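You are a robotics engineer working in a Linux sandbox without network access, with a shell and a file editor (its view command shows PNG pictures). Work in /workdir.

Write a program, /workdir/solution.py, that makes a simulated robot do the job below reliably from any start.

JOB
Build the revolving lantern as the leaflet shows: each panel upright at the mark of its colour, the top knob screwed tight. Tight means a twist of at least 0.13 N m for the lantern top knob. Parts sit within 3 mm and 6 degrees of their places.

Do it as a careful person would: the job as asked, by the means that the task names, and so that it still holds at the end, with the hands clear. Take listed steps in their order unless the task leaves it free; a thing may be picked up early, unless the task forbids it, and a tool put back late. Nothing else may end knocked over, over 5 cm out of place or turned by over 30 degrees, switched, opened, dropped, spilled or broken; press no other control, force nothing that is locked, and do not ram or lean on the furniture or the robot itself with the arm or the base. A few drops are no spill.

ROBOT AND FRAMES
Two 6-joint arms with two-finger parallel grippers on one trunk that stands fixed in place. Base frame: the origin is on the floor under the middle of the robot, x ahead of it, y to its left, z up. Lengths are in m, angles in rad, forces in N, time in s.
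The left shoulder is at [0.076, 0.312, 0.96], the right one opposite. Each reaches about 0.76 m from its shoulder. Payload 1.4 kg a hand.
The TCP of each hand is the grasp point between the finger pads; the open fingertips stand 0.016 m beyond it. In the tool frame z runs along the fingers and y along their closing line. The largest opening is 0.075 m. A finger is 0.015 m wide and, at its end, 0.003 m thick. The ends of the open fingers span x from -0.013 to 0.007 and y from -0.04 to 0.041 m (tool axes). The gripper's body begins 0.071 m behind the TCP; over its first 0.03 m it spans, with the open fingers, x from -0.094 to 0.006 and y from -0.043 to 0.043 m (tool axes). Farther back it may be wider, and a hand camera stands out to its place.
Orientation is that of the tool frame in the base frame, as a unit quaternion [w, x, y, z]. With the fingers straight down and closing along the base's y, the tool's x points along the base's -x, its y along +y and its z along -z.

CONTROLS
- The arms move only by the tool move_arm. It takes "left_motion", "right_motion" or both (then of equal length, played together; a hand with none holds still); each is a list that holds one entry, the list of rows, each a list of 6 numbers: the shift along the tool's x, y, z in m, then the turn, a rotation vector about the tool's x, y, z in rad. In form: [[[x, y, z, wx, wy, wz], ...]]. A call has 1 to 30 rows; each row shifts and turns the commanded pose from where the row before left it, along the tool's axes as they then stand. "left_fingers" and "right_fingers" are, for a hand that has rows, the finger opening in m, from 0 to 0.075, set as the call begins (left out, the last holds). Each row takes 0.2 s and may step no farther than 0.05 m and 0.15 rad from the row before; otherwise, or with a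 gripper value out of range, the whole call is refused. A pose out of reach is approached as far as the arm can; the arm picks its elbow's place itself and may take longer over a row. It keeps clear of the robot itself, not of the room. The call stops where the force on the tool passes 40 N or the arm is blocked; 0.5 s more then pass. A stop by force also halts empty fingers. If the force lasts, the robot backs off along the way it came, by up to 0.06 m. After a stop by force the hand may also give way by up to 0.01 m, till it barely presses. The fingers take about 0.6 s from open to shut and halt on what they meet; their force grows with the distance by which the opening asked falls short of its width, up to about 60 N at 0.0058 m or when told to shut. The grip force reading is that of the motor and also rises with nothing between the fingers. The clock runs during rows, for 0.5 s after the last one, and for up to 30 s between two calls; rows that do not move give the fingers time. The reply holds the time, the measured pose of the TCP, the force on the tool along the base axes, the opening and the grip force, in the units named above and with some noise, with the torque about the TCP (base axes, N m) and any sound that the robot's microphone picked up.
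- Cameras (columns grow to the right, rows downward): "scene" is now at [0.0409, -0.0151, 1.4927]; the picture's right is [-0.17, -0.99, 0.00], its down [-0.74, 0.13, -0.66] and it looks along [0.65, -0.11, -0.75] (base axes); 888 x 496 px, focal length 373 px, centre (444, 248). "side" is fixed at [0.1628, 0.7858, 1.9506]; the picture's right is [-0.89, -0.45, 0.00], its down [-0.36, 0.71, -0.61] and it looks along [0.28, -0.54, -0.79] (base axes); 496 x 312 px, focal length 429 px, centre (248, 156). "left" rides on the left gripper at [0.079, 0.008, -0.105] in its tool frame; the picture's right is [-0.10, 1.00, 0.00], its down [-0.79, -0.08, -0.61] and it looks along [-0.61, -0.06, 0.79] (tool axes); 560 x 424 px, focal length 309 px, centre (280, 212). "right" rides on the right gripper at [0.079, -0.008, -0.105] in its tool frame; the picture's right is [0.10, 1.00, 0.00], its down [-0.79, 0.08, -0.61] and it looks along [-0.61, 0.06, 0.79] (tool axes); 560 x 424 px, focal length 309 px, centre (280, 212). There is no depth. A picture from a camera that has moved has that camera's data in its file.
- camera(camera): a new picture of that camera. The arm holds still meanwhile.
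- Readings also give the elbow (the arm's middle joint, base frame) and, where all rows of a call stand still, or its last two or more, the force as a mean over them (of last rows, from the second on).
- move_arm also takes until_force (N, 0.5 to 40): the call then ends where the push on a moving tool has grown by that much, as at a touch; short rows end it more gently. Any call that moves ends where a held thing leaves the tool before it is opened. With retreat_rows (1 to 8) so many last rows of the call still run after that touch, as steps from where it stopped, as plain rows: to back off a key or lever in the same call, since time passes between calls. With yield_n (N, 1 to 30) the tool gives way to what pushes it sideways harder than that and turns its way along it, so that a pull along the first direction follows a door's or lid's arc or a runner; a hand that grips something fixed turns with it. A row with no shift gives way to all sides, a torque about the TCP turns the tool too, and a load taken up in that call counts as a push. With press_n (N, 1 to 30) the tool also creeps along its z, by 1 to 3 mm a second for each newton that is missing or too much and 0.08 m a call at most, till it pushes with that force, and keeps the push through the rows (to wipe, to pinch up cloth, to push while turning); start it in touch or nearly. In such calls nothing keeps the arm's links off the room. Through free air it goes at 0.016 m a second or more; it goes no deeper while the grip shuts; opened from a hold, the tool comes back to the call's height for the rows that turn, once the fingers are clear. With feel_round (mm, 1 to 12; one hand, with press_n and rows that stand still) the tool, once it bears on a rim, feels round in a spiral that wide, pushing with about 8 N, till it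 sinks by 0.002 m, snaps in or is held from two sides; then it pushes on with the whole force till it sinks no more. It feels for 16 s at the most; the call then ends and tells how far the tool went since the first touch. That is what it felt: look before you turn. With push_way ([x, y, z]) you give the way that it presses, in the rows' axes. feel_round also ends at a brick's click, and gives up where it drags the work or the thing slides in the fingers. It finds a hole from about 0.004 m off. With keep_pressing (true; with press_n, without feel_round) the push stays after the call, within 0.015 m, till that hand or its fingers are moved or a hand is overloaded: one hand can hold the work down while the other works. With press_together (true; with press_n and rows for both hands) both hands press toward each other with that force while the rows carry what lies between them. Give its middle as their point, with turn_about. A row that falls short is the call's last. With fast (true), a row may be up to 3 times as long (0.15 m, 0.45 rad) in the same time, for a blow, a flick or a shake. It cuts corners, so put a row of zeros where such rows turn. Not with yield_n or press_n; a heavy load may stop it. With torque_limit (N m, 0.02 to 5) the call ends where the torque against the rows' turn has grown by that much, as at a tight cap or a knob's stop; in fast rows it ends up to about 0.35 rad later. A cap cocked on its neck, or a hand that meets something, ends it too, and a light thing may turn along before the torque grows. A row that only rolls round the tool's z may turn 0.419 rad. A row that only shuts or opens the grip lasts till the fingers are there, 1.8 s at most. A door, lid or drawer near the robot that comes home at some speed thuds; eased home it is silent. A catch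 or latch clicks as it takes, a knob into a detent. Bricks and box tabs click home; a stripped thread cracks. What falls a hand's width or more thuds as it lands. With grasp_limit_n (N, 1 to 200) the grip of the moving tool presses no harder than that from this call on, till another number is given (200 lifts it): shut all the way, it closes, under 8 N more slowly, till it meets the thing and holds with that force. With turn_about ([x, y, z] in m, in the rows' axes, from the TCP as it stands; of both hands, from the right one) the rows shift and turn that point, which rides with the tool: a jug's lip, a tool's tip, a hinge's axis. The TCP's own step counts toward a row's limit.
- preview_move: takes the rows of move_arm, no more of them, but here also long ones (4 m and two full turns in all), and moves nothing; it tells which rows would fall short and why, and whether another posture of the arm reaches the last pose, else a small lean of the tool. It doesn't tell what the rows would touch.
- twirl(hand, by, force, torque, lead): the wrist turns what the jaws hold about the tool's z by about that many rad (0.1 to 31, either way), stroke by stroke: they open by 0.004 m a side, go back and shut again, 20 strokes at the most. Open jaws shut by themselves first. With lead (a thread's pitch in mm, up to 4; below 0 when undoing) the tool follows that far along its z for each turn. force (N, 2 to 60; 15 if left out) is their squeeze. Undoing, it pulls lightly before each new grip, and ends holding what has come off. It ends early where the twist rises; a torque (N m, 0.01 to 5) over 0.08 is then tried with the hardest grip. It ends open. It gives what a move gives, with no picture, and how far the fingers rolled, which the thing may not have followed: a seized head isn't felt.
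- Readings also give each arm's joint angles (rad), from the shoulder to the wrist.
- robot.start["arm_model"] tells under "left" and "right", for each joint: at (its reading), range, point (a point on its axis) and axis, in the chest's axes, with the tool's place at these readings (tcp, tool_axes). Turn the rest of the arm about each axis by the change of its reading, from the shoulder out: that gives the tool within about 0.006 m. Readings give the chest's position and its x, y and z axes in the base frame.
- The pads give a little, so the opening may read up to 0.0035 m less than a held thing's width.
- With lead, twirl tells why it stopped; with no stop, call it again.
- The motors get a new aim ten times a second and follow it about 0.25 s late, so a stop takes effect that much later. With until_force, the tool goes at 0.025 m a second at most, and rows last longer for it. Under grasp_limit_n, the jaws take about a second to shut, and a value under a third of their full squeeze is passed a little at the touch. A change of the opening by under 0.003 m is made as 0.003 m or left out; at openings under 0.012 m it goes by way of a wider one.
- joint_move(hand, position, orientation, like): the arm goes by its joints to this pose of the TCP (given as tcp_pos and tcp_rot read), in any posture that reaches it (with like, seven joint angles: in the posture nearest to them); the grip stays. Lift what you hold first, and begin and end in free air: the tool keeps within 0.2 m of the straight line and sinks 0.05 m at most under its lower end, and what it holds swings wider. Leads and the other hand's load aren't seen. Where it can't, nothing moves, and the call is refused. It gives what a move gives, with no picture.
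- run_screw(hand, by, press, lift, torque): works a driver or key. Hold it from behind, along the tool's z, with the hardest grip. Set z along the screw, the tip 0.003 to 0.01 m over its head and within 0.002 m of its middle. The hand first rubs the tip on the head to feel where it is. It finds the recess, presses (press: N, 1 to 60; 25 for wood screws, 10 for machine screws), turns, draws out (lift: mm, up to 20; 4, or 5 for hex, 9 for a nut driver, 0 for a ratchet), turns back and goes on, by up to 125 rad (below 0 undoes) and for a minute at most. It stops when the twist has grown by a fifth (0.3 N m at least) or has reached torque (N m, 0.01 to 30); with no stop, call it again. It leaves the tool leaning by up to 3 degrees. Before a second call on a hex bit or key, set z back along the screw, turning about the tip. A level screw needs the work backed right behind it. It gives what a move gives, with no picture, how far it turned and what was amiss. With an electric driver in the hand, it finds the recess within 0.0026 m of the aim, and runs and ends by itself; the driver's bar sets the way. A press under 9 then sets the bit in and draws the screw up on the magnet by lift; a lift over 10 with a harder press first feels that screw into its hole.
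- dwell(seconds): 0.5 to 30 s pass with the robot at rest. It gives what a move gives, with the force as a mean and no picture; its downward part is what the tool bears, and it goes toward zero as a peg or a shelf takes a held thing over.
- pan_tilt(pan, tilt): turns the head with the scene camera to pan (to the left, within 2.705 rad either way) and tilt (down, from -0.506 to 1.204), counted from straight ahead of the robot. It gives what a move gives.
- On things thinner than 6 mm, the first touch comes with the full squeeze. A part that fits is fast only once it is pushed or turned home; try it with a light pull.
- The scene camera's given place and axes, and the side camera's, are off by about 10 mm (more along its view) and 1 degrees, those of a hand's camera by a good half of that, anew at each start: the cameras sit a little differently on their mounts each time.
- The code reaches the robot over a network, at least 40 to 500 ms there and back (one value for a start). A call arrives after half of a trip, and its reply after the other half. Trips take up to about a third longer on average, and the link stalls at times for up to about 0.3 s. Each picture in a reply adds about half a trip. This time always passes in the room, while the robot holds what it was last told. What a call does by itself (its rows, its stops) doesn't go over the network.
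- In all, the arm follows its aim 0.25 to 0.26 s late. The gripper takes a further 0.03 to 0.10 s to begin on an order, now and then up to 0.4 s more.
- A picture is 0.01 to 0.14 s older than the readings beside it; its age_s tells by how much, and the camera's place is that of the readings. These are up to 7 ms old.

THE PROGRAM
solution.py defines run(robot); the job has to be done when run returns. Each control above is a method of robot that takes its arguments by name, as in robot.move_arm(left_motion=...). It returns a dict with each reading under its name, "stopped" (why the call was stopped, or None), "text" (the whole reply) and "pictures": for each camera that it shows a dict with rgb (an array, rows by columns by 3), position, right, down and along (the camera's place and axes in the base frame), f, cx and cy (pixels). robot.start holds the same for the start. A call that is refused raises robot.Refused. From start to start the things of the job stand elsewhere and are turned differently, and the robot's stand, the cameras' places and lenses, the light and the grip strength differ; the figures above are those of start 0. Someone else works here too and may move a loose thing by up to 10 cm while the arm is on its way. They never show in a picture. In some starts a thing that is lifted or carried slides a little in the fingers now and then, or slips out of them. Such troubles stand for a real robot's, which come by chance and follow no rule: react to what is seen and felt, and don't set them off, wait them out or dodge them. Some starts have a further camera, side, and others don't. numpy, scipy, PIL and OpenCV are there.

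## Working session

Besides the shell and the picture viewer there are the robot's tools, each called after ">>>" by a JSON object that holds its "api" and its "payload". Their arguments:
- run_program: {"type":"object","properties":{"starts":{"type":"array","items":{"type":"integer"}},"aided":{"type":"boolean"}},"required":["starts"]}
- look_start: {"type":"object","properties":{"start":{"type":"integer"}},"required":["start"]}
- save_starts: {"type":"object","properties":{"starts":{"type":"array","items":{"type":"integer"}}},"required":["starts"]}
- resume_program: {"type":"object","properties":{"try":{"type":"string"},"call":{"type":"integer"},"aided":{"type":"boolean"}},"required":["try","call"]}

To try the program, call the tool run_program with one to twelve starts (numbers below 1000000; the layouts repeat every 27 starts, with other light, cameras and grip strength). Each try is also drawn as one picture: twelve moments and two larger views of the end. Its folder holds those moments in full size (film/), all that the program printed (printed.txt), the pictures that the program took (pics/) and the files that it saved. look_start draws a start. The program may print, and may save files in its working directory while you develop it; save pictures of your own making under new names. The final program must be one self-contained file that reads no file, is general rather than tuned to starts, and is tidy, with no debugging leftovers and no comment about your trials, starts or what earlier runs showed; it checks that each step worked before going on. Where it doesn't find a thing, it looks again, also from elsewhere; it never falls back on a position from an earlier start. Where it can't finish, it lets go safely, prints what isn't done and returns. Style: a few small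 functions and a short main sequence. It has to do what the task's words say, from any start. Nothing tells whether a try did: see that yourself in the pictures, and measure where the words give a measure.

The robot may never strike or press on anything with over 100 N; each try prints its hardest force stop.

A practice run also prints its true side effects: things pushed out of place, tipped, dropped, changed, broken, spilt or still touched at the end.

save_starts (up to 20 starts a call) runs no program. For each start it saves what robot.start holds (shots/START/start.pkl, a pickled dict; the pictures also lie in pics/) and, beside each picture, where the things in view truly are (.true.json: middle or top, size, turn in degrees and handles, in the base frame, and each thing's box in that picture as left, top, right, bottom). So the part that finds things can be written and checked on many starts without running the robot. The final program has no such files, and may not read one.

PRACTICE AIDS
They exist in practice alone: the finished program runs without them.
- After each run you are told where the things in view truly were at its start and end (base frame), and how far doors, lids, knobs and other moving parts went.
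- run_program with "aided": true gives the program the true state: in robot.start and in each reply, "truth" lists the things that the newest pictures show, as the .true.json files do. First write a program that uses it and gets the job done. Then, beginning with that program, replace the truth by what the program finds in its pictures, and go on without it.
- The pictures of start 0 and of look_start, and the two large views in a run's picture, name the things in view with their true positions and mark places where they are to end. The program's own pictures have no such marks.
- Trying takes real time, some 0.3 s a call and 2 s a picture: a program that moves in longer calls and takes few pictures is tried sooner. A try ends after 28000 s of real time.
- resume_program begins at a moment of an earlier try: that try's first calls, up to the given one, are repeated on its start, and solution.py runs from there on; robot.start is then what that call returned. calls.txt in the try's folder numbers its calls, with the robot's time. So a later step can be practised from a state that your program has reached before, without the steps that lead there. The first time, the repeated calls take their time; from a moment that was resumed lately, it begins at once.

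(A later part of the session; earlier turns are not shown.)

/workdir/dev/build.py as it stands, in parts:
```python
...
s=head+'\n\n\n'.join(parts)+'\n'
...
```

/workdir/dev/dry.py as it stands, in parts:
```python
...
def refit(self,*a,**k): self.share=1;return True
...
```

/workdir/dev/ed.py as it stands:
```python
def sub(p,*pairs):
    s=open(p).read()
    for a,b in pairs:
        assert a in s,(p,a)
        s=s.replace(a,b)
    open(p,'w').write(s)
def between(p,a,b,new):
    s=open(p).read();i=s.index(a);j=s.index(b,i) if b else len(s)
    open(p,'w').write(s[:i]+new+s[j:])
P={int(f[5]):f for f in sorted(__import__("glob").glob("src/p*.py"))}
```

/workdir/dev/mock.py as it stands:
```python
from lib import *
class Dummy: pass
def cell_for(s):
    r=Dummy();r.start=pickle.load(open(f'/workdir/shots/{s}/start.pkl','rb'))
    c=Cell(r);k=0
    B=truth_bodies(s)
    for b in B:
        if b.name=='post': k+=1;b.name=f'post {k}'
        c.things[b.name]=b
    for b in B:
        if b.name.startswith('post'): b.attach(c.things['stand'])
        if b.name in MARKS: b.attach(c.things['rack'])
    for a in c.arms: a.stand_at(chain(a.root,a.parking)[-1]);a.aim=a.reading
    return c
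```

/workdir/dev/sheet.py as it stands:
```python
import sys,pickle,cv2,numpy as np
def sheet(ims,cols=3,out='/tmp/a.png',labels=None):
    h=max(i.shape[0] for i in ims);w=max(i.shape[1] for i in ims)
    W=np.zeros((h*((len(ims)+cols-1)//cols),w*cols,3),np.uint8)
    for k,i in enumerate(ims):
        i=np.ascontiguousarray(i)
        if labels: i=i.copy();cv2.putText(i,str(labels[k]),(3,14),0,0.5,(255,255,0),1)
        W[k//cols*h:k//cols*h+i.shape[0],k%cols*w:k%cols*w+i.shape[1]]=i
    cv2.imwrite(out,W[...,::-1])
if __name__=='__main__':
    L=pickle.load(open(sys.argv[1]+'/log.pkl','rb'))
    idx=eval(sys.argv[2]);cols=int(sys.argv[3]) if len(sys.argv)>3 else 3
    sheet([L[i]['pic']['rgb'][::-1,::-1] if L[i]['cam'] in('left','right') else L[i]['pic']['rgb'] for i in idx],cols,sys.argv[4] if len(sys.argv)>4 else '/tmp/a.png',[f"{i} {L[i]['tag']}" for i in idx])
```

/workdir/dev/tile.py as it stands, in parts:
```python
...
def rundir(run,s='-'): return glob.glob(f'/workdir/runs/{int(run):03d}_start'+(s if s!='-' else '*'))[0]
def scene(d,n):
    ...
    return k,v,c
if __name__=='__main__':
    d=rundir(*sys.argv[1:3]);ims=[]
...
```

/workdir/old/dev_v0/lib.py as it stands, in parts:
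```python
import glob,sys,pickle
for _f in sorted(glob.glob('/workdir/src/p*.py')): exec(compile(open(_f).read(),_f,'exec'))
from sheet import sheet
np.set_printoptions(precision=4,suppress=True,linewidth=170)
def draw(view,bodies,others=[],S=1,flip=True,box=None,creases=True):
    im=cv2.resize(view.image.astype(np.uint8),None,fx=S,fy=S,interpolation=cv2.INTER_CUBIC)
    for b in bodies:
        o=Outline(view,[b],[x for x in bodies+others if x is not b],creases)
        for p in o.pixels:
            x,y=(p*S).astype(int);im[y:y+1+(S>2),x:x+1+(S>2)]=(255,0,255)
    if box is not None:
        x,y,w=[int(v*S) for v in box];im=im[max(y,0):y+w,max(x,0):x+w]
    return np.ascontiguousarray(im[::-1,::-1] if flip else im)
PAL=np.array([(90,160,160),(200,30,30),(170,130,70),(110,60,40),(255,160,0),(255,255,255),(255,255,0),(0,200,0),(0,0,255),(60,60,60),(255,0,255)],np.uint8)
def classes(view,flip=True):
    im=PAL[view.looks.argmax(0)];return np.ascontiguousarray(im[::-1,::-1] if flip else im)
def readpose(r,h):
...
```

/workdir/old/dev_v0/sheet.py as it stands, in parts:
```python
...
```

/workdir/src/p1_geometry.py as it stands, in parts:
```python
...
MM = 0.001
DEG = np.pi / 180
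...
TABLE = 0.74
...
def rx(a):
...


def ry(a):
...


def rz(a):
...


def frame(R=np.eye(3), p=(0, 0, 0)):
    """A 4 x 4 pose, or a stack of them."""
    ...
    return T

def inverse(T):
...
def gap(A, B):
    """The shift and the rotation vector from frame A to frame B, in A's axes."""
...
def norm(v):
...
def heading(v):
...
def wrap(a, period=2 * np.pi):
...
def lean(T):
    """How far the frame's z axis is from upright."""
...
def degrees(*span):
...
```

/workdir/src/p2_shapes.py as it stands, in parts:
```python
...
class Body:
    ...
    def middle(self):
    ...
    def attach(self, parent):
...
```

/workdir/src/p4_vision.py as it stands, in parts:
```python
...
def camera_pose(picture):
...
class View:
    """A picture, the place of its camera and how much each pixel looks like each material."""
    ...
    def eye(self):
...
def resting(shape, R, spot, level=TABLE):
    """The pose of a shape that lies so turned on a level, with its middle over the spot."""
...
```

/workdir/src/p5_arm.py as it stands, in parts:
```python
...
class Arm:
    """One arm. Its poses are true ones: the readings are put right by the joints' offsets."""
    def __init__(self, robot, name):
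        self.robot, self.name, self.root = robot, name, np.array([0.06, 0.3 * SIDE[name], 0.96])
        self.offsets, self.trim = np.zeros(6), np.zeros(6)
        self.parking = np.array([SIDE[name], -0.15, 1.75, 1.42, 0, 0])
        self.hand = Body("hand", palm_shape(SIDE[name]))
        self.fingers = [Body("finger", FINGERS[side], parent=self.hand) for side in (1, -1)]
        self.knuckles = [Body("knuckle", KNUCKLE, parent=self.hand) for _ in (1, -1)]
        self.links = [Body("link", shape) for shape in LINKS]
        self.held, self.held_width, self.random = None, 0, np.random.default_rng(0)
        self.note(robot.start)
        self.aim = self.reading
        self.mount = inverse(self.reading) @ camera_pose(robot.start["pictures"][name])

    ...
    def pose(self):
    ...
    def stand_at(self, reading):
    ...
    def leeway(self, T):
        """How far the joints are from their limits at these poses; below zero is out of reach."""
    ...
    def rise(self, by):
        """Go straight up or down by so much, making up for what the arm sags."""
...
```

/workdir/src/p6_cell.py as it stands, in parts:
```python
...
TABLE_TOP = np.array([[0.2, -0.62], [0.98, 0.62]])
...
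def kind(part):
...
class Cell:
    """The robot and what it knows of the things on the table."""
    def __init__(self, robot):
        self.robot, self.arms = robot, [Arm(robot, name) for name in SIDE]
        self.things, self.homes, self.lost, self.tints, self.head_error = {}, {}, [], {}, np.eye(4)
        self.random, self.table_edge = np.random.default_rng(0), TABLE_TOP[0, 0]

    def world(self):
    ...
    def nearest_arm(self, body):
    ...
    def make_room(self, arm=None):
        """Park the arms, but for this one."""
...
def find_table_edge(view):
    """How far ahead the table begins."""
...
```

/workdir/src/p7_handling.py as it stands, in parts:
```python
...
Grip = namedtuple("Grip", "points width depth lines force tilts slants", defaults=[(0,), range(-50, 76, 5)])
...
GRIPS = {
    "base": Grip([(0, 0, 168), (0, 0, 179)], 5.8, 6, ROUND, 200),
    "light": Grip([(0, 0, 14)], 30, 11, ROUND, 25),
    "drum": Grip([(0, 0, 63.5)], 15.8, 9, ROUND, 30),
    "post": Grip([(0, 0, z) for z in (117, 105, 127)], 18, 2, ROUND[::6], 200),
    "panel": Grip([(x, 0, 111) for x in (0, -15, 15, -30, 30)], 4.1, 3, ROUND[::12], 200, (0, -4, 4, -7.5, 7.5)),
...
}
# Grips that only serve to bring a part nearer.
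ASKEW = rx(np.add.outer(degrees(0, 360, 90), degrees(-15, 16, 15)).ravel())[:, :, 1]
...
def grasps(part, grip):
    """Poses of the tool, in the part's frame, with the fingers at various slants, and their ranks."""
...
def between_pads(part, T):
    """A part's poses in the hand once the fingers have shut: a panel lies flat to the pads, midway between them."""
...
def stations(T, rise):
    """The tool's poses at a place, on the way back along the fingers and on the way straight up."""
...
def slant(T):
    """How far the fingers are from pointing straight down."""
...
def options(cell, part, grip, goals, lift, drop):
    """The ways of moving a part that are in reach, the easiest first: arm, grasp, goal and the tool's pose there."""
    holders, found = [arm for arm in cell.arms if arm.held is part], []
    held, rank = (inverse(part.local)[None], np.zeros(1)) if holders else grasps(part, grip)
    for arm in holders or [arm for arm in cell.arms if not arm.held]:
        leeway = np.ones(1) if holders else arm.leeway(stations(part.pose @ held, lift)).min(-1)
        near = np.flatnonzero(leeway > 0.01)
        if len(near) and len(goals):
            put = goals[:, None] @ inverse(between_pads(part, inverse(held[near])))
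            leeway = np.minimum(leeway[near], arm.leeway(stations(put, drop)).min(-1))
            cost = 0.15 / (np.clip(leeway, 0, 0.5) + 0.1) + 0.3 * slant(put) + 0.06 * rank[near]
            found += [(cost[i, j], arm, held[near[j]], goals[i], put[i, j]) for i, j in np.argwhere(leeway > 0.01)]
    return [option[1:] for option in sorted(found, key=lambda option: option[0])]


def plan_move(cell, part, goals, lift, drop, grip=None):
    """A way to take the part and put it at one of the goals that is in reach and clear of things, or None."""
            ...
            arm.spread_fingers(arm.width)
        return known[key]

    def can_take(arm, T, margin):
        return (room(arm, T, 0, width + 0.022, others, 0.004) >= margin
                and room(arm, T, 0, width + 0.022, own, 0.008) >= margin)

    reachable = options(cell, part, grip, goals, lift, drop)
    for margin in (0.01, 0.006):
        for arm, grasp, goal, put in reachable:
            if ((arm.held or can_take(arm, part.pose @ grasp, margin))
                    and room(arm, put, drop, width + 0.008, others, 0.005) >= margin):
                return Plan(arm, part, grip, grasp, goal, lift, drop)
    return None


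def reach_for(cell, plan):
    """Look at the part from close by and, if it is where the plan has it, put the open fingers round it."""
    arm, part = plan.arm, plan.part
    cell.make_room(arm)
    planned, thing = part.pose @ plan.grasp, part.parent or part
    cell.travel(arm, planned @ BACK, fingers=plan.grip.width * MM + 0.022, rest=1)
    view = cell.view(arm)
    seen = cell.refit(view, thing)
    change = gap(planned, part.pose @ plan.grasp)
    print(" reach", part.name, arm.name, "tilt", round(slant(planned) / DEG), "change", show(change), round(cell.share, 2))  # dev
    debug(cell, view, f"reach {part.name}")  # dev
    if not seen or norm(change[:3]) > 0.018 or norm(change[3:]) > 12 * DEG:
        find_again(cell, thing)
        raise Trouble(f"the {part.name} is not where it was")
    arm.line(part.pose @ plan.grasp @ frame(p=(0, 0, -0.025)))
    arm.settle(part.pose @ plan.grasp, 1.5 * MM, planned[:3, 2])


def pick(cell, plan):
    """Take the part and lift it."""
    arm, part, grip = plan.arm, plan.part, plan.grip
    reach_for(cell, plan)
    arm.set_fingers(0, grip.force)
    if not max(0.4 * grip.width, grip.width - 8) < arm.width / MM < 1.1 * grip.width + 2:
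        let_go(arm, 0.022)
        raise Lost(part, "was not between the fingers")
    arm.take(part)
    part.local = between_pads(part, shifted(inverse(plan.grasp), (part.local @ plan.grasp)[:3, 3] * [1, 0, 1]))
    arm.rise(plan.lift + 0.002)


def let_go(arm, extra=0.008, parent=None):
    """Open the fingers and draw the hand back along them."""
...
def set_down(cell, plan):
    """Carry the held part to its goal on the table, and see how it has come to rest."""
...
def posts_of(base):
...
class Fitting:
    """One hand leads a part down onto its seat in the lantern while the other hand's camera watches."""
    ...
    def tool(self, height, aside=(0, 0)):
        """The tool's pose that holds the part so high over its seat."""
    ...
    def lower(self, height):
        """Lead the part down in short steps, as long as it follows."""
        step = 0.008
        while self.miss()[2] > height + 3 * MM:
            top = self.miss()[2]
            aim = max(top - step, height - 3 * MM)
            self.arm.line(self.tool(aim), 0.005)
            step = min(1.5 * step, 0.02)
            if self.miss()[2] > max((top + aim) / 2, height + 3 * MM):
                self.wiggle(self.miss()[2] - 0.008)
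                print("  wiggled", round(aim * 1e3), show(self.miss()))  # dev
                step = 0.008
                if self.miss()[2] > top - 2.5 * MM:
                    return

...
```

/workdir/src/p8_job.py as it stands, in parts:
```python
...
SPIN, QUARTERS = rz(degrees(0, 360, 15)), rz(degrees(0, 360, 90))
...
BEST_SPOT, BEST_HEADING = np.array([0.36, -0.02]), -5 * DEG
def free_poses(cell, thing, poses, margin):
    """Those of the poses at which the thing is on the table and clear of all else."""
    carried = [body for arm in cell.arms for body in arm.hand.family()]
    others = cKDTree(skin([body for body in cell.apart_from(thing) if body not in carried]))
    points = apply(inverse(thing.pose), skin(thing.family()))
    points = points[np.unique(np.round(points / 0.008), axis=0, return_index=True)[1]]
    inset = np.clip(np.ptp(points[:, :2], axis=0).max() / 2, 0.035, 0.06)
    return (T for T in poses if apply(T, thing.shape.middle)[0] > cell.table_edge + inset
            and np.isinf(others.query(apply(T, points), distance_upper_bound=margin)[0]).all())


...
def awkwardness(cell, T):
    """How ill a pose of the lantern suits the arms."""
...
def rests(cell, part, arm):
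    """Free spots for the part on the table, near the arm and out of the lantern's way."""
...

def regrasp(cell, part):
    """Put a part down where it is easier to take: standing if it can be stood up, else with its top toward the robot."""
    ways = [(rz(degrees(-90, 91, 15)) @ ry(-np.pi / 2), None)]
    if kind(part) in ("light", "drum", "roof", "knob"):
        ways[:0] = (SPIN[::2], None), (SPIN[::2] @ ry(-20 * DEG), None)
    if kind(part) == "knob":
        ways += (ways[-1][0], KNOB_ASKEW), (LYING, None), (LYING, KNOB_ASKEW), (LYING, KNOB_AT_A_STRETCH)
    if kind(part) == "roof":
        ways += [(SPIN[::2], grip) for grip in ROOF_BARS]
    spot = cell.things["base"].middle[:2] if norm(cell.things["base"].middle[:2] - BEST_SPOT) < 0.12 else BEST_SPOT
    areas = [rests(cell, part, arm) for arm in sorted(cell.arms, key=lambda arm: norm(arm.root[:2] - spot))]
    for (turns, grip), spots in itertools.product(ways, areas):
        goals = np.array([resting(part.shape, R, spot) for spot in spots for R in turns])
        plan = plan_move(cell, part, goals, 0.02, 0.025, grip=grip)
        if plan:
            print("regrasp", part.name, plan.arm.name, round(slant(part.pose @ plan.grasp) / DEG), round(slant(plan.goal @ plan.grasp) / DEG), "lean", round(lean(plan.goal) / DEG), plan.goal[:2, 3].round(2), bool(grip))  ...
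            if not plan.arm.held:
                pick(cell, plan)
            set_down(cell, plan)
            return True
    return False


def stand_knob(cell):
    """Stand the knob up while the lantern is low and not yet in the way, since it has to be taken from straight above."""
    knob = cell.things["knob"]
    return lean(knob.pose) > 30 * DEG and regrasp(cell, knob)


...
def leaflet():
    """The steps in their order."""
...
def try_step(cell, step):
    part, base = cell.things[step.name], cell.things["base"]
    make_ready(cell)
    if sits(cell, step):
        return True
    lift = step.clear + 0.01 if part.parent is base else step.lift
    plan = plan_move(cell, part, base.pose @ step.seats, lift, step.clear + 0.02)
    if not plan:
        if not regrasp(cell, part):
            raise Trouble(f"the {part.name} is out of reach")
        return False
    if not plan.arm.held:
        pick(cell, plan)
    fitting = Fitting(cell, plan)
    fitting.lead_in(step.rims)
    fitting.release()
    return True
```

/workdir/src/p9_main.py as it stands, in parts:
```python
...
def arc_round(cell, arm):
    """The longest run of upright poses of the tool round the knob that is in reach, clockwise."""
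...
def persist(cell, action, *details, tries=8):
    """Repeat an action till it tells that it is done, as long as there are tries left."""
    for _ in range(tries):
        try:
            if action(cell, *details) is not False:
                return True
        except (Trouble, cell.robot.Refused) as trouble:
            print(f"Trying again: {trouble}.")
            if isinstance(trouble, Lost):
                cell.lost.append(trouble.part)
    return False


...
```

View /tmp/a.jpg

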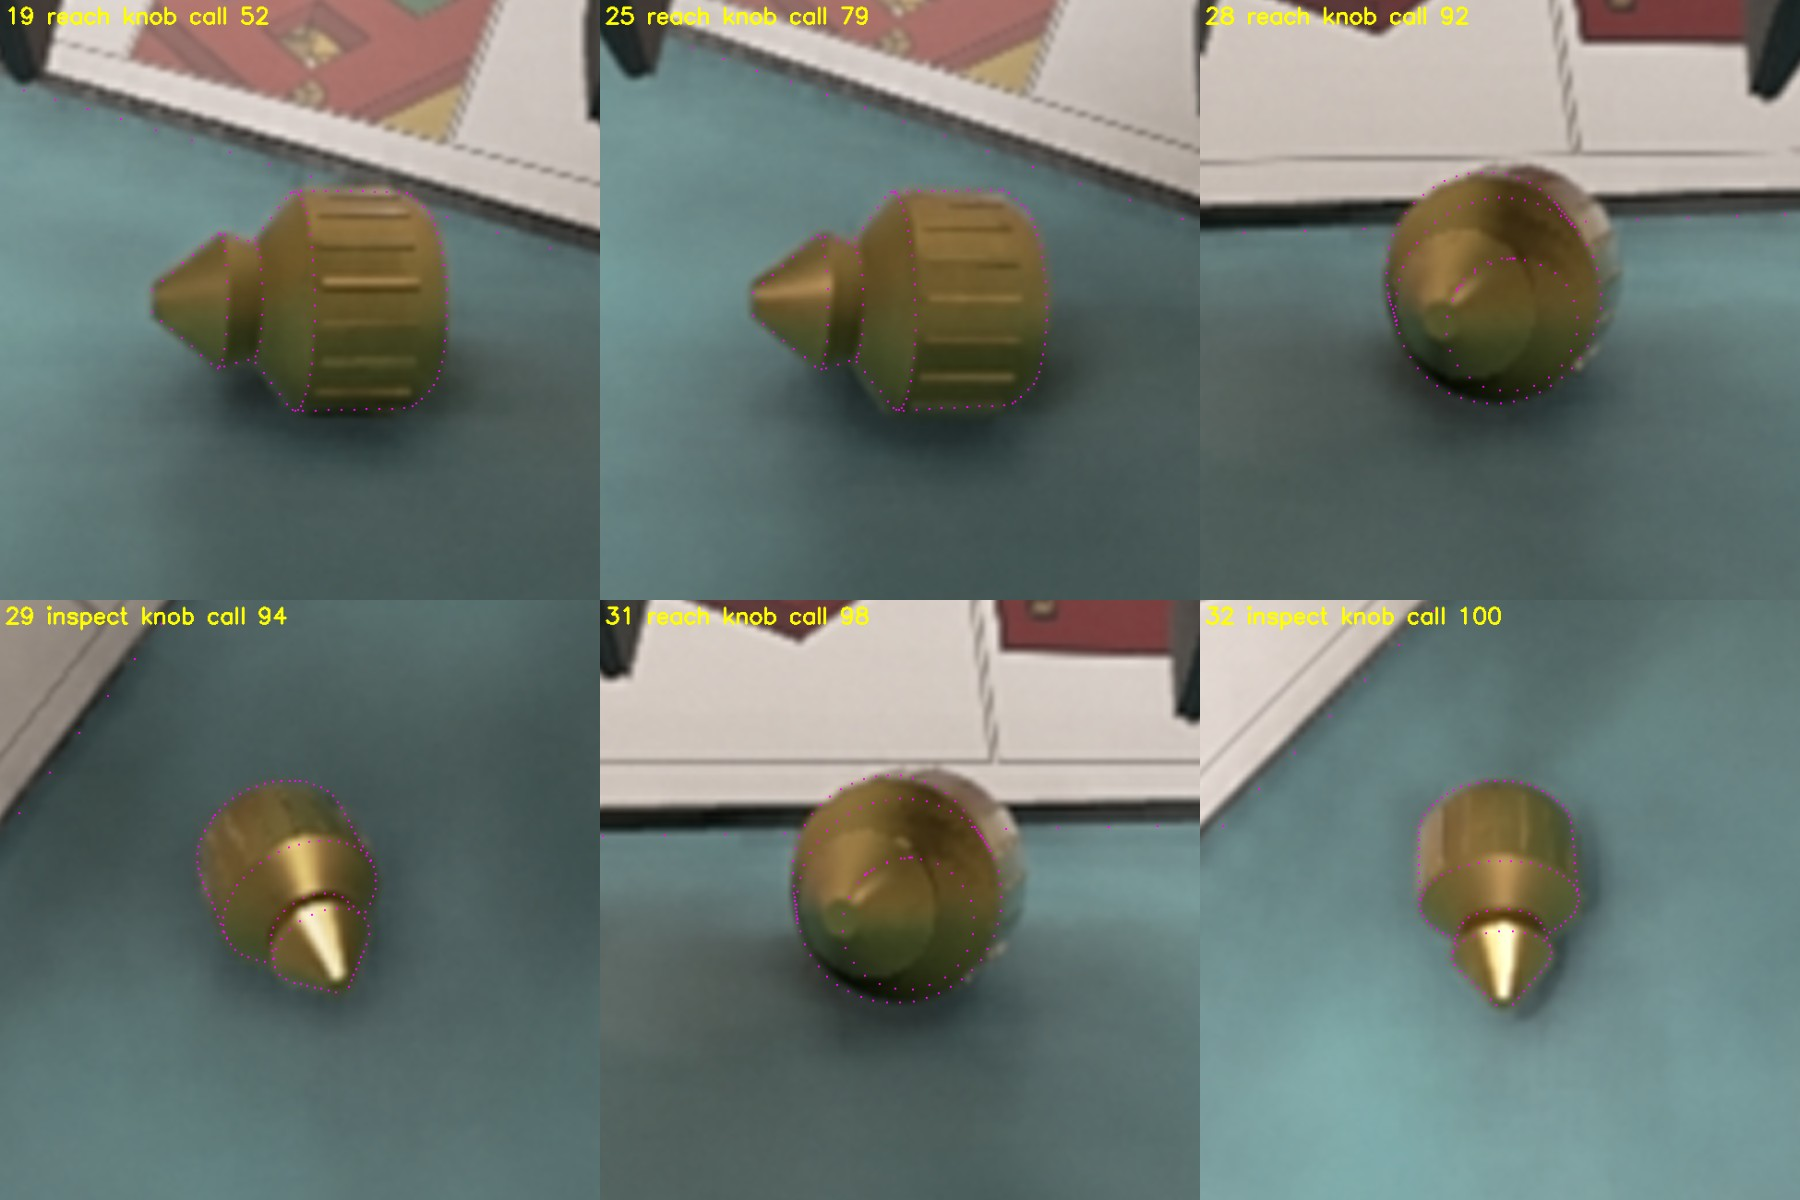

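```bash
cd /workdir/dev; grep -n "reach tip" /workdir/runs/030_start43/views.txt; python3 - <<'E'
from tile import *
d=rundir(30,'39')
for n,m in ((28,29),(31,29),(34,32),(37,35),(40,38),(19,17),(22,20),(25,23)):
  for yaw in (15,4,2):
    k,v,c=scene(d,n);b=c.things['knob'];T=scene(d,m)[2].things['knob'].pose;b.pose=T
    r=c.refit(v,b,(15,15,1.5,.5,.5,yaw));print(n,yaw,round(c.share,2),(gap(T,b.pose)*np.repeat([1e3,1/DEG],3)).round(1))
d=rundir(30,'43')
n=[int(l.split()[0]) for l in open(d+'/views.txt') if 'reach tip' in l][0]
k,v,c=scene(d,n);arm=c.arms[1];part=c.things['blue'];part.attach(arm.hand);arm.held=part
step=[s for s in leaflet() if s.name=='blue'][0];base=c.things['base']
for p in posts_of(base): p.local=frame(p=p.local[:3,3])
for g in base.pose@step.seats:
    put=g@inverse(between_pads(part,part.local));print(arm.leeway(stations(put,step.clear+.02)).round(3),slant(put)/DEG)
print(len(options(c,part,GRIPS['panel'],base.pose@step.seats,0.02,step.clear+.02)))
E
```

```text
133:132 reach tip call 502
28 15 0.7 [-1.2  9.1 -3.2 27.   0.1  0.4]
28 4 0.44 [-0.5  6.2  0.1 10.9 -0.   0.1]
28 2 0.31 [-0.8  3.9  2.1  0.9 -0.   0. ]
31 15 0.69 [-1.1  9.9 -3.  26.5  0.1  0.4]
31 4 0.41 [ 1.2  4.4  8.   6.3 -0.1  0.1]
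31 2 0.4 [ -2.2  10.1 -20.    0.7   0.1   0.1]
34 15 0.72 [-3.2  9.2 -4.2 26.8  0.1  0.3]
34 4 0.37 [-0.1  2.6  9.3  3.8  0.   0.1]
34 2 0.41 [ 1.2  0.6 15.1  0.4 -0.1  0. ]
37 15 0.66 [-2.4  7.4 -4.1 25.1  0.3  0.3]
37 4 0.45 [-1.8  4.8 -1.4 13.3  0.1  0.1]
37 2 0.4 [ 1.9 -1.1 16.7 -0.8  0.  -0. ]
40 15 0.66 [-2.6  6.3 -3.1 24.2  0.4  0.3]
40 4 0.44 [-1.8  3.8  0.8 11.9  0.1  0.1]
40 2 0.43 [ 1.5 -1.5 16.  -0.6  0.2  0. ]
19 15 0.87 [ 1.6  0.1 -1.4  0.2  0.1  0. ]
19 4 0.86 [ 1.6  0.1 -1.4  0.2  0.1  0. ]
19 2 0.86 [ 1.6  0.1 -1.4  0.2  0.1  0. ]
22 15 0.77 [ 1.7 -2.2 -0.9 -0.8  0.4 -0. ]
22 4 0.78 [ 1.7 -2.2 -0.9 -0.7  0.4 -0. ]
22 2 0.79 [ 1.7 -2.  -0.9 -0.5  0.4 -0. ]
25 15 0.77 [-1.1 -1.2  0.6 -1.7  0.3 -0. ]
25 4 0.79 [-1.1 -1.   0.6 -1.4  0.3 -0. ]
25 2 0.76 [-1.3 -0.6  0.6 -0.8  0.4 -0. ]
[ 0.085  0.13   0.178  0.085 -0.051] 45.52660929387172
[-0.504 -0.533 -0.561 -0.609 -0.71 ] 44.45823579423435
0
```

```bash
cd /workdir; cp -r src old/src_e; python3 - <<'E'
import sys;sys.path.insert(0,'dev')
from ed import *
sub(P[8],("0.035, 0.06)","0.035, 0.075)"),
 ("""        if not regrasp(cell, part):
""","""        if kind(part) == "panel" or not regrasp(cell, part):
"""))
sub(P[7],
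("""        leeway = np.ones(1) if holders else arm.leeway(stations(part.pose @ held, lift)).min(-1)
        near = np.flatnonzero(leeway > 0.01)
""","""        leeway = np.ones(1) if holders else arm.leeway(stations(part.pose @ held, lift)).min(-1)
        near = np.flatnonzero(leeway > least)
"""),
("""    holders, found = [arm for arm in cell.arms if arm.held is part], []
    held, rank = (inverse(part.local)[None], np.zeros(1)) if holders else grasps(part, grip)
""","""    holders, found = [arm for arm in cell.arms if arm.held is part], []
    held, rank = (inverse(part.local)[None], np.zeros(1)) if holders else grasps(part, grip)
    least = -0.1 if holders else 0.01
    for tried in cell.failed_grasps:
        miss = gap(tried, part.pose @ held)
        rank = rank + 15 * np.exp(-(norm(miss[:, :3]) / 0.05) ** 2 - (norm(miss[:, 3:]) / 0.25) ** 2)
"""),
("np.argwhere(leeway > 0.01)]","np.argwhere(leeway > least)]"),
("    for margin in (0.01, 0.006):\n","    for margin in (0.01, 0.006, 0.002)[:2 + (part in carried)]:\n"),
("""    planned, thing = part.pose @ plan.grasp, part.parent or part
""","""    planned, thing = part.pose @ plan.grasp, part.parent or part
    cell.failed_grasps.append(planned)
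"""),
("""1.1 * grip.width + 2:
""","""1.2 * grip.width + 1.5:
"""),
("""    arm.set_fingers(0, grip.force)
    if not""","""    arm.set_fingers(0, grip.force)
    print("  grip", arm.width)  # dev
    if not"""),
("""    arm.rise(plan.lift + 0.002)
""","""    arm.rise(plan.lift + 0.002)
    cell.failed_grasps.clear()
"""),
("step = min(1.5 * step, 0.02)","step = min(1.5 * step, 0.013)"))
sub(P[6],("""        self.random, self.table_edge = np.random.default_rng(0), TABLE_TOP[0, 0]
""","""        self.random, self.table_edge, self.failed_grasps = np.random.default_rng(0), TABLE_TOP[0, 0], []
"""))
E
cat > dev/dry.py <<'E'
"""dev only: the planning of the whole job with perfect arms and eyes"""
import lib
from mock import *
def follow(self,poses,step=.03,fingers=None,rest=0,**o):
    if fingers is not None: self.width=fingers
    if self.leeway(np.array(poses)).min()<-0.02: OUT.append(f'!reach {self.name} {self.leeway(np.array(poses)).min():.2f} {sys._getframe(2).f_code.co_name} {sys._getframe(3).f_code.co_name}')
    self.stand_at(poses[-1]);self.aim=self.reading
def set_fingers(self,width,force=200):
    self.width=width or sys._getframe(1).f_locals['grip'].width*MM;self.stand_at(self.reading)
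class V: pose=np.eye(4)
def find_again(cell,body):
    if not body.parent and 5*DEG<lean(body.pose)<40*DEG: body.pose=resting(body.shape,np.eye(3),body.middle)
    elif not body.parent: body.pose=resting(body.shape,body.pose[:3,:3],body.middle)
def refit(self,*a,**k): self.share=1;return True
Arm.follow=follow;Arm.set_fingers=set_fingers;Cell.view=lambda s,a=None:V();Cell.refit=refit
lib.find_again=find_again;lib.look_over=lambda c:c.make_room()
Fitting.sight=lambda s:1
LEE={}
def release(self):
    LEE[self.part.name]=self.arm.leeway(stations(self.tool(0),self.top)).min();let_go(self.arm,parent=self.base);self.part.local=self.seat
Fitting.release=release
OUT=[]
def quiet(*a,**k):
    t=' '.join(map(str,a))
    if t.startswith('regrasp'): OUT.append('re-'+a[1]+'*'*a[-1])
    elif t.startswith('shift'): OUT.append('shift')
    elif not t.startswith(('  ',' reach')): OUT.append(t.replace('Trying again: ','?'))
lib.print=quiet;lib.show=lambda d:d
def dry(s,seed=0):
    c=cell_for(s);c.robot.Refused=KeyError;c.homes={b:(b.parent,b.local) for b in c.things.values()}
    p=c.robot.start['pictures']['scene'];c.table_edge=find_table_edge(View(p,camera_pose(p)))
    c.random=np.random.default_rng(seed);OUT.clear();LEE.clear();t=time.time()
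    for step in leaflet():
        if not persist(c,try_step,step,tries=6): OUT.append(f'FAILED {step.name} {c.things[step.name].middle.round(3)}');break
        if step.name in('light','knob'): OUT.append(f"at {c.things['base'].middle[:2].round(2)} {wrap(heading(c.things['base'].pose[:3,0]),np.pi/2)/DEG:.0f}")
        if step.name=='knob':
            try: OUT.append(f"arc {len(arc_round(c,c.nearest_arm(c.things['base'])))}")
            except Trouble: OUT.append('FAILED arc')
    return f'{s} edge {c.table_edge:.2f}: '+'; '.join(OUT)+' | '+' '.join(f'{k}={v:.2f}' for k,v in LEE.items() if v<.08)+f' | {time.time()-t:.0f}s'
if __name__=='__main__':
    from multiprocessing import Pool
    seed=int(sys.argv[2]) if len(sys.argv)>2 else 0
    def one(s): return dry(s,seed)
    with Pool(os.cpu_count()) as p:
        for r in p.imap(one,list(eval(sys.argv[1]))): print(r,flush=True)
E
nproc; cd dev; head -20 lib.py; time OMP_NUM_THREADS=1 timeout 560 python3 dry.py 'range(27)'
```

```text
2
import glob,sys,pickle,json,time
def debug(*a): pass
def show(d): return (d*np.repeat([1e3,1/DEG],3)).round(1)
for _f in sorted(glob.glob('/workdir/src/p*.py')): exec(compile(open(_f).read(),_f,'exec'))
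from sheet import sheet
np.set_printoptions(precision=4,suppress=True,linewidth=170)
def draw(view,bodies,others=[],S=1,flip=True,box=None,creases=True):
    im=cv2.resize(view.image.astype(np.uint8),None,fx=S,fy=S,interpolation=cv2.INTER_CUBIC)
    for b in bodies:
        o=Outline(view,[b],[x for x in bodies+others if x is not b],creases)
        for p in o.pixels:
            x,y=(p*S).astype(int);im[y:y+2,x:x+2]=(255,0,255)
    if box is not None:
        x,y,w=[int(v*S) for v in box];im=im[max(y,0):y+w,max(x,0):x+w]
    return np.ascontiguousarray(im[::-1,::-1] if flip else im)
PAL=np.array([(90,160,160),(200,30,30),(170,130,70),(110,60,40),(255,160,0),(255,255,255),(255,255,0),(0,200,0),(0,0,255),(60,60,60),(255,0,255)],np.uint8)
def classes(view,flip=True):
    im=PAL[view.looks.argmax(0)];return np.ascontiguousarray(im[::-1,::-1] if flip else im)
NAMES={'lantern base':'base','battery tea light':'light','paper fish drum':'drum','grooved post':'post','carp panel':'red','moon panel':'yellow','lotus panel':'green','boat panel':'blue','lantern roof':'roof','lantern top knob':'knob','slotted block':'rack','post block':'stand'}
def truth_bodies(s):Traceback (most recent call last):
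  File "/workdir/dev/dry.py", line 44, in <module>
    with Pool(os.cpu_count()) as p:
              ^^
NameError: name 'os' is not defined. Did you forget to import 'os'?

real	0m5.744s
user	0m4.961s
sys	0m0.114s
```

```bash
cd /workdir/dev; sed -i 's/^import lib$/import lib,os/' dry.py; time OMP_NUM_THREADS=1 timeout 570 python3 dry.py 'range(27)'
```

```text
0 edge 0.31: re-knob; shift; at [0.39 0.11] -5; ?the blue is out of reach.; ?the blue is out of reach.; ?the blue is out of reach.; ?the blue is out of reach.; ?the blue is out of reach.; ?the blue is out of reach.; FAILED blue [ 0.454 -0.331  0.805] |  | 33s
1 edge 0.26: re-knob*; re-knob; shift; at [ 0.34 -0.04] -5; at [ 0.34 -0.04] -5; arc 31 |  | 32s
2 edge 0.30: re-knob; re-knob; shift; at [ 0.38 -0.08] -5; at [ 0.38 -0.08] -5; arc 31 |  | 24s
3 edge 0.31: re-knob; re-knob; shift; at [ 0.39 -0.1 ] -5; at [ 0.39 -0.1 ] -5; arc 31 |  | 31s
4 edge 0.22: re-knob; shift; ?there is no place to watch from.; at [ 0.34 -0.04] -5; at [ 0.34 -0.04] -5; arc 31 |  | 48s
5 edge 0.37: re-knob*; re-knob; shift; at [0.45 0.08] -5; shift; ?the post 4 is out of reach.; ?the post 4 is out of reach.; ?the post 4 is out of reach.; ?the post 4 is out of reach.; ?the post 4 is out of reach.; ?the post 4 is out of reach.; FAILED post 4 [0.468 0.213 0.824] |  | 34s
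6 edge 0.33: re-knob*; re-knob; shift; at [ 0.41 -0.11] -5; at [ 0.41 -0.11] -5; arc 31 |  | 35s
7 edge 0.28: re-knob; re-knob; re-knob; re-knob; re-knob; re-knob; at [0.47 0.05] -4; re-knob; re-knob; re-knob; re-knob; re-knob; re-knob; re-knob; re-knob; shift; at [ 0.36 -0.05] -5; arc 31 |  | 83s
8 edge 0.26: re-knob; shift; at [ 0.34 -0.04] -5; at [ 0.34 -0.04] -5; arc 31 |  | 52s
9 edge 0.31: re-knob*; re-knob; re-knob; re-knob; shift; at [ 0.39 -0.1 ] -5; at [ 0.39 -0.1 ] -5; arc 31 |  | 57s
10 edge 0.25: re-knob; re-knob; shift; at [ 0.47 -0.09] -13; shift; at [ 0.34 -0.04] -5; arc 31 |  | 50s
11 edge 0.29: re-knob*; re-knob; re-knob; shift; at [ 0.37 -0.06] -5; at [ 0.37 -0.06] -5; arc 31 |  | 41s
12 edge 0.26: re-knob*; re-knob; re-knob; re-knob; re-knob; re-knob; re-light; re-knob; re-knob; shift; at [ 0.34 -0.04] -5; at [ 0.34 -0.04] -5; arc 31 |  | 57s
13 edge 0.30: re-knob*; re-knob; shift; ?there is no place to watch from.; at [ 0.38 -0.09] -5; at [ 0.38 -0.09] -5; arc 31 |  | 49s
14 edge 0.22: re-knob; re-knob; shift; at [ 0.33 -0.02] -5; at [ 0.33 -0.02] -5; arc 31 |  | 48s
15 edge 0.31: re-knob; re-knob; shift; at [ 0.39 -0.07] -5; ?the right arm finds no free way.; at [ 0.39 -0.07] -5; arc 31 |  | 68s
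16 edge 0.37: re-knob*; re-knob; shift; at [0.45 0.09] -5; ?there is no place to watch from.; at [0.45 0.09] -5; arc 9 | knob=0.03 | 48s
17 edge 0.32: re-knob; re-knob; shift; at [ 0.4  -0.12] -5; at [ 0.4  -0.12] -5; arc 31 |  | 36s
18 edge 0.27: re-knob*; re-knob; re-light; shift; at [0.35 0.05] -5; at [0.35 0.05] -5; arc 31 |  | 47s
19 edge 0.20: re-knob; shift; at [ 0.34 -0.04] -5; ?there is no place to watch from.; at [ 0.34 -0.04] -5; arc 31 |  | 64s
20 edge 0.26: re-knob; re-knob; shift; re-light; at [ 0.34 -0.04] -5; at [ 0.34 -0.04] -5; arc 31 |  | 41s
real	9m30.032s
user	0m4.954s
sys	0m0.115s
```

```bash
cd /workdir/dev; cat > /tmp/k7.py <<'E'
import sys;sys.path.insert(0,'/workdir/dev')
from dry import *
import builtins
lib.print=lambda *a,**k: builtins.print(*a) if str(a[0]).startswith('regrasp') else None
for s in eval(sys.argv[1]):
    c=cell_for(s);c.robot.Refused=KeyError;c.homes={b:(b.parent,b.local) for b in c.things.values()}
    p=c.robot.start['pictures']['scene'];c.table_edge=find_table_edge(View(p,camera_pose(p)))
    k=c.things['knob'];builtins.print(s,k.middle[:2].round(2),{n:tuple(b.middle[:2].round(2).tolist()) for n,b in c.things.items() if not b.parent})
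    for a in c.arms: builtins.print(np.array(rests(c,k,a)).round(2).tolist())
    for i in range(4):
        if not stand_knob(c): break
        builtins.print('   axis',round(heading(k.pose[:3,2])/DEG),k.middle.round(2))
E
OMP_NUM_THREADS=1 python3 /tmp/k7.py '[7,12,9]'
```

```text
7 [ 0.63 -0.21] {'light': (0.33, 0.12), 'base': (0.47, 0.05), 'roof': (0.59, 0.37), 'knob': (0.63, -0.21), 'drum': (0.46, -0.13), 'stand': (0.4, 0.31), 'rack': (0.4, -0.34)}
[[0.33, 0.5], [0.45, 0.5], [0.42, 0.5], [0.36, 0.5], [0.39, 0.5], [0.33, 0.46], [0.33, 0.18], [0.48, 0.26], [0.45, 0.46], [0.51, 0.26], [0.33, 0.42], [0.48, 0.3], [0.42, 0.46], [0.33, 0.38]]
[[0.33, -0.5], [0.36, -0.5], [0.51, -0.22], [0.39, -0.5], [0.42, -0.22], [0.39, -0.22], [0.48, -0.22], [0.42, -0.5], [0.45, -0.22], [0.36, -0.22], [0.33, -0.46], [0.45, -0.5], [0.51, -0.26], [0.36, -0.46]]
regrasp knob right 30 30 lean 90 [ 0.36 -0.2 ] False
   axis -90 [ 0.36 -0.22  0.75]
regrasp knob right 5 5 lean 90 [ 0.33 -0.52] False
   axis 90 [ 0.33 -0.5   0.75]
regrasp knob right 0 0 lean 90 [ 0.33 -0.52] False
   axis 90 [ 0.33 -0.5   0.75]
regrasp knob right 0 0 lean 90 [ 0.33 -0.52] False
   axis 90 [ 0.33 -0.5   0.75]
12 [ 0.65 -0.08] {'light': (0.53, 0.07), 'base': (0.4, -0.12), 'roof': (0.69, 0.36), 'knob': (0.65, -0.08), 'drum': (0.59, -0.22), 'stand': (0.38, 0.34), 'rack': (0.41, -0.33)}
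[[0.51, 0.22], [0.48, 0.18], [0.45, 0.14], [0.51, 0.26], [0.48, 0.22], [0.45, 0.18], [0.48, 0.14], [0.51, 0.3], [0.48, 0.26], [0.3, 0.18], [0.51, 0.34], [0.33, 0.18], [0.42, 0.18], [0.45, 0.22]]
[[0.45, -0.5], [0.42, -0.5], [0.39, -0.5], [0.36, -0.5], [0.33, -0.5], [0.3, -0.5], [0.48, -0.46], [0.45, -0.46], [0.42, -0.46], [0.39, -0.46], [0.36, -0.46], [0.33, -0.46], [0.3, -0.46]]
regrasp knob right 40 40 lean 90 [ 0.45 -0.52] True
   axis 105 [ 0.45 -0.5   0.75]
regrasp knob right 0 0 lean 90 [ 0.45 -0.52] False
   axis 90 [ 0.45 -0.5   0.75]
regrasp knob right 0 0 lean 90 [ 0.45 -0.52] False
   axis 90 [ 0.45 -0.5   0.75]
regrasp knob right 0 0 lean 90 [ 0.45 -0.52] False
   axis 90 [ 0.45 -0.5   0.75]
9 [ 0.65 -0.2 ] {'light': (0.43, 0.03), 'base': (0.5, -0.11), 'roof': (0.65, 0.14), 'knob': (0.65, -0.2), 'drum': (0.68, -0.06), 'stand': (0.46, 0.18), 'rack': (0.46, -0.38)}
[[0.36, 0.38], [0.36, 0.42], [0.39, 0.42], [0.42, 0.42], [0.45, 0.42], [0.48, 0.42], [0.36, 0.46], [0.39, 0.46], [0.42, 0.46], [0.45, 0.46], [0.48, 0.46], [0.39, 0.38], [0.36, 0.5], [0.39, 0.5]]
[[0.36, -0.26], [0.39, -0.26], [0.45, -0.5], [0.42, -0.5]]
regrasp knob right 35 35 lean 90 [ 0.45 -0.52] True
   axis 90 [ 0.45 -0.5   0.75]
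regrasp knob right 5 5 lean 90 [ 0.38 -0.26] False
   axis -180 [ 0.36 -0.26  0.75]
regrasp knob right 0 0 lean 90 [ 0.38 -0.26] False
   axis 165 [ 0.36 -0.26  0.75]
regrasp knob right 35 35 lean 20 [ 0.45 -0.5 ] False
   axis 0 [ 0.45 -0.5   0.76]
```

```bash
cd /workdir; python3 - <<'E'
import sys;sys.path.insert(0,'dev')
from ed import *
between(P[8],"def regrasp(","def stand_knob(",'''def regrasp(cell, part):
    """Put a part down where it is easier to take: standing if it can be stood up, else with its top toward an arm."""
    grips = [None, *SPARE_GRIPS.get(part.name, [])]
    ways = [(rz(degrees(-a, a + 1, 15)) @ ry(-np.pi / 2), grip) for a in (15, 45, 165) for grip in grips]
    if kind(part) != "post":
        ways[:0] = [(SPIN[::2] @ ry(a), grip) for grip in grips[:1 if part.name == "knob" else None] for a in (0, -20 * DEG)]
    spot = cell.things["base"].middle[:2] if norm(cell.things["base"].middle[:2] - BEST_SPOT) < 0.12 else BEST_SPOT
    areas = [(arm, rests(cell, part, arm)) for arm in sorted(cell.arms, key=lambda arm: norm(arm.root[:2] - spot))]
    for (turns, grip), (arm, spots) in itertools.product(ways, areas):
        goals = [resting(part.shape, rz(heading(spot - arm.root[:2])) @ R, spot) for spot in spots for R in turns]
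        goals = np.array([T for T in goals if norm(gap(part.pose, T) * [10, 10, 10, 1, 1, 0]) > 0.5])
        plan = plan_move(cell, part, goals, 0.02, 0.025, grip=grip)
        if plan:
            print("regrasp", part.name, plan.arm.name, round(slant(part.pose @ plan.grasp) / DEG), round(slant(plan.goal @ plan.grasp) / DEG), "lean", round(lean(plan.goal) / DEG), plan.goal[:2, 3].round(2), bool(grip))  # dev
            if not plan.arm.held:
                pick(cell, plan)
            set_down(cell, plan)
            return True
    return False


''')
between(P[7],"# Grips that only","BACK =",'''# Grips that only serve to bring a part nearer: the knob askew or at a stretch, the roof by the bars between its windows.
SPARE_GRIPS = {
    "knob": [Grip([(0, 0, 13)], 29, 10, rx(np.add.outer(degrees(0, 360, 90), degrees(-15, 16, 15)).ravel())[:, :, 1], 200),
             Grip([(3, 0, 12)], 29, 13, rx(degrees(0, 360, 10))[:, :, 1], 200, (0, -8, 8, -16, 16), range(45, 60))],
    "roof": [Grip([R @ (x, 0, 9) for x in (-27, 27)], 24, 13, rz(degrees(-20, 21, 10))[:, :, 1] @ R.T, 200)
             for R in rz(degrees(0, 360, 90))],
}
''')
sub(P[7],("""    return [option[1:] for option in sorted(found, key=lambda option: option[0])]""","""    return sorted(found, key=lambda option: option[0])"""),
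("for arm, grasp, goal, put in reachable:","for _, arm, grasp, goal, put in reachable:"),
("the easiest first: arm, grasp, goal and the tool's pose there.","the easiest first: cost, arm, grasp, goal, the tool's pose there."))
E
cd dev; OMP_NUM_THREADS=1 python3 /tmp/k7.py '[7,12,9]' | grep -v "^\[\[" & cat > /tmp/map.py <<'E'
import sys;sys.path.insert(0,'/workdir/dev')
from mock import *
for s in eval(sys.argv[1]):
    c=cell_for(s);p=c.robot.start['pictures']['scene'];c.table_edge=find_table_edge(View(p,camera_pose(p)));b=c.things['base']
    now=heading(b.pose[:3,0]);x=max(c.table_edge+.076,.34);print('layout',s,'x',round(x,2),'awk')
    for y in np.arange(-.2,.21,.04):
        t=time.time();T=frame(rz(now-wrap(now-BEST_HEADING,np.pi/2)),(x,y,TABLE));row=[]
        for step in list(leaflet())[2:10]:
            part=c.things[step.name];o=options(c,part,GRIPS[kind(part)],T@step.seats,step.lift,step.clear+.02)
            row.append(f'{o[0][0]:.2f}{o[0][1].name[0]}' if o else '  -  ')
        print(f'{y:5.2f}','free' if list(free_poses(c,b,T[None],.012)) else '    ',f'{awkwardness(c,T):.2f}',*row,f'{time.time()-t:.2f}s')
E
OMP_NUM_THREADS=1 python3 /tmp/map.py '[0,5,16,21,22]' > /tmp/map.txt; wait; cat /tmp/map.txt
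```

```text
7 [ 0.63 -0.21] {'light': (0.33, 0.12), 'base': (0.47, 0.05), 'roof': (0.59, 0.37), 'knob': (0.63, -0.21), 'drum': (0.46, -0.13), 'stand': (0.4, 0.31), 'rack': (0.4, -0.34)}
regrasp knob right 25 25 lean 90 [ 0.38 -0.22] False
   axis 180 [ 0.36 -0.22  0.75]
regrasp knob left 50 20 lean 20 [0.33 0.46] False
   axis 0 [0.33 0.46 0.76]
12 [ 0.65 -0.08] {'light': (0.53, 0.07), 'base': (0.4, -0.12), 'roof': (0.69, 0.36), 'knob': (0.65, -0.08), 'drum': (0.59, -0.22), 'stand': (0.38, 0.34), 'rack': (0.41, -0.33)}
regrasp knob right 40 40 lean 90 [ 0.43 -0.47] True
   axis 141 [ 0.42 -0.46  0.75]
regrasp knob right 0 0 lean 90 [ 0.44 -0.5 ] False
   axis 166 [ 0.42 -0.5   0.75]
regrasp knob right 35 35 lean 20 [ 0.39 -0.5 ] False
   axis 0 [ 0.39 -0.5   0.76]
9 [ 0.65 -0.2 ] {'light': (0.43, 0.03), 'base': (0.5, -0.11), 'roof': (0.65, 0.14), 'knob': (0.65, -0.2), 'drum': (0.68, -0.06), 'stand': (0.46, 0.18), 'rack': (0.46, -0.38)}
regrasp knob right 35 35 lean 90 [ 0.46 -0.51] True
   axis 138 [ 0.45 -0.5   0.75]
regrasp knob right 5 5 lean 90 [ 0.47 -0.5 ] False
   axis 168 [ 0.45 -0.5   0.75]
regrasp knob right 5 5 lean 90 [ 0.43 -0.51] False
   axis 136 [ 0.42 -0.5   0.75]
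regrasp knob right 0 0 lean 90 [ 0.38 -0.26] False
   axis -172 [ 0.36 -0.26  0.75]
layout 0 x 0.38 awk
-0.20      0.09   -   0.58l 0.38l 0.51l 0.79r 0.44r 0.48r 0.96r 0.07s
-0.16      0.07 1.14l 0.48l 0.36l 0.46l 0.70r 0.45r 0.48r 0.89r 0.07s
-0.12      0.05 0.77l 0.41l 0.35l 0.41l 0.63r 0.45r 0.53r 0.91r 0.07s
-0.08      0.05 0.55l 0.38l 0.33l 0.38l 0.74r 0.45r 0.54r 0.91r 0.07s
-0.04      0.10 0.43l 0.35l 0.31l 0.35l 0.76r 0.48r 0.59r 0.91r 0.07s
 0.00      0.18 0.38l 0.34l 0.31l 0.34l 0.77r 0.52r 0.70r 0.91r 0.07s
 0.04 free 0.12 0.36l 0.33l 0.31l 0.33l 0.80r 0.55r 0.91r 0.98r 0.07s
 0.08 free 0.07 0.35l 0.32l 0.31l 0.33l 0.98r 0.63r 0.96r 0.98r 0.07s
 0.12 free 0.07 0.33l 0.31l 0.31l 0.33l 1.28r 0.75r   -   1.10r 0.07s
 0.16      0.09 0.33l 0.30l 0.31l 0.33l 1.87r 0.90r   -   1.21r 0.07s
 0.20      0.11 0.31l 0.30l 0.31l 0.33l   -   0.90r   -   1.48r 0.07s
layout 5 x 0.45 awk
-0.20      0.15 1.11l 0.45l 0.60l 0.76r 0.62r 0.98r 0.66r 0.99r 0.09s
-0.16      0.17 0.67l 0.41l 0.51l 0.74r 0.62r 0.73r 0.55r 0.99r 0.07s
-0.12      0.20 0.54l 0.38l 0.47l 0.59r 0.63r 0.63r 0.54r 1.00r 0.07s
-0.08      0.24 0.45l 0.35l 0.43l 0.54l 0.66r 0.64r 0.51r 1.00r 0.10s
-0.04 free 0.30 0.41l 0.33l 0.39l 0.49l 0.70r 0.64r 0.50r 1.00r 0.12s
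 0.00 free 0.37 0.38l 0.33l 0.36l 0.46l 0.76r 0.67r 0.50r 1.01r 0.21s
 0.04 free 0.31 0.35l 0.30l 0.35l 0.41l 0.97r 0.77r 0.51r 1.04r 0.08s
 0.08 free 0.26 0.35l 0.30l 0.33l 0.38l 1.33r 0.92r 0.54r 1.09r 0.07s
 0.12      0.22 0.33l 0.30l 0.31l 0.35l   -   1.06r 0.58r 1.21r 0.12s
 0.16      0.19 0.33l 0.30l 0.30l 0.35l   -   1.98r 0.63r 1.47r 0.14s
 0.20      0.17 0.33l 0.30l 0.30l 0.34l   -     -   0.73r   -   0.07s
layout 16 x 0.45 awk
-0.20      0.15   -   0.99l 0.45l 0.60l 1.11r 0.42r 0.49r 0.81l 0.07s
-0.16      0.17   -   0.59l 0.41l 0.53l 0.85l 0.43r 0.53r 0.81l 0.07s
-0.12      0.20 1.66l 0.48l 0.38l 0.47l 0.69l 0.45r 0.53r 0.81l 0.07s
-0.08      0.24 0.74l 0.43l 0.35l 0.43l 0.67l 0.45r 0.57r 0.81l 0.07s
-0.04 free 0.30 0.59l 0.41l 0.33l 0.39l 0.68l 0.46r 0.61l 0.81l 0.07s
 0.00 free 0.37 0.48l 0.38l 0.33l 0.36l 0.70l 0.49r 0.63l 0.87l 0.07s
 0.04 free 0.31 0.41l 0.35l 0.31l 0.35l 0.72l 0.53r 0.71l 0.91l 0.07s
 0.08 free 0.26 0.38l 0.35l 0.31l 0.33l 0.79l 0.57l 0.80l 1.01l 0.07s
 0.12      0.22 0.35l 0.33l 0.31l 0.32l 1.12l 0.57l 0.92l 1.37r 0.07s
 0.16      0.19 0.35l 0.33l 0.31l 0.32l   -   0.64l 1.02l 1.90r 0.07s
 0.20      0.17 0.34l 0.33l 0.31l 0.32l   -   0.70l 1.10l   -   0.07s
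layout 21 x 0.45 awk
-0.20      0.15 0.49r 0.45l 0.81l   -   0.67r 0.97r 0.66r 1.01r 0.07s
-0.16 free 0.17 0.49r 0.41l 0.58l   -   0.74r 0.76r 0.58r 1.01r 0.07s
-0.12 free 0.19 0.46l 0.38l 0.46l 1.00l 0.74r 0.67r 0.59r 1.01r 0.07s
-0.08 free 0.24 0.43l 0.35l 0.43l 0.64l 0.84r 0.76r 0.57r 1.07r 0.07s
-0.04 free 0.29 0.41l 0.33l 0.38l 0.51l 0.98r 0.98r 0.57r 1.07r 0.07s
 0.00 free 0.36 0.37l 0.33l 0.36l 0.46l 1.17r 1.02l 0.57r 1.15r 0.07s
 0.04      0.30 0.35l 0.32l 0.35l 0.41l 2.04r 1.03l 0.64r 1.15r 0.07s
 0.08      0.25 0.35l 0.32l 0.33l 0.38l   -   1.14l 0.64r 1.30r 0.07s
 0.12      0.21 0.33l 0.32l 0.32l 0.35l   -     -   0.74r 1.82r 0.07s
 0.16      0.18 0.33l 0.32l 0.32l 0.35l   -     -   1.04r   -   0.07s
 0.20      0.17 0.33l 0.32l 0.32l 0.34l   -     -   1.63r   -   0.07s
layout 22 x 0.44 awk
-0.20      0.12   -   0.78l 0.43l 0.56l 1.08l 0.47r 0.59r 1.34r 0.07s
-0.16      0.14   -   0.53l 0.39l 0.51l 0.77l 0.48r 0.59r 1.29r 0.08s
-0.12      0.17 1.20l 0.46l 0.37l 0.46l 0.77l 0.48r 0.62l 1.27r 0.07s
-0.08      0.21 0.69l 0.43l 0.35l 0.41l 0.79l 0.48r 0.62l 1.29r 0.07s
-0.04      0.27 0.55l 0.38l 0.33l 0.38l 0.84l 0.53r 0.70l 1.33r 0.07s
 0.00      0.34 0.44l 0.36l 0.33l 0.36l 0.88l 0.55r 0.73l 1.38r 0.07s
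 0.04      0.28 0.41l 0.35l 0.33l 0.34l 0.91l 0.56l 0.85l 1.59r 0.07s
 0.08 free 0.23 0.38l 0.34l 0.33l 0.33l 0.91l 0.58l 1.04l   -   0.07s
 0.12 free 0.19 0.35l 0.33l 0.33l 0.33l 1.67l 0.66l 1.30l   -   0.07s
 0.16      0.16 0.35l 0.33l 0.33l 0.33l   -   0.68l 1.60l   -   0.07s
 0.20      0.14 0.33l 0.33l 0.33l 0.33l   -   0.78l 1.65l   -   0.07s
```

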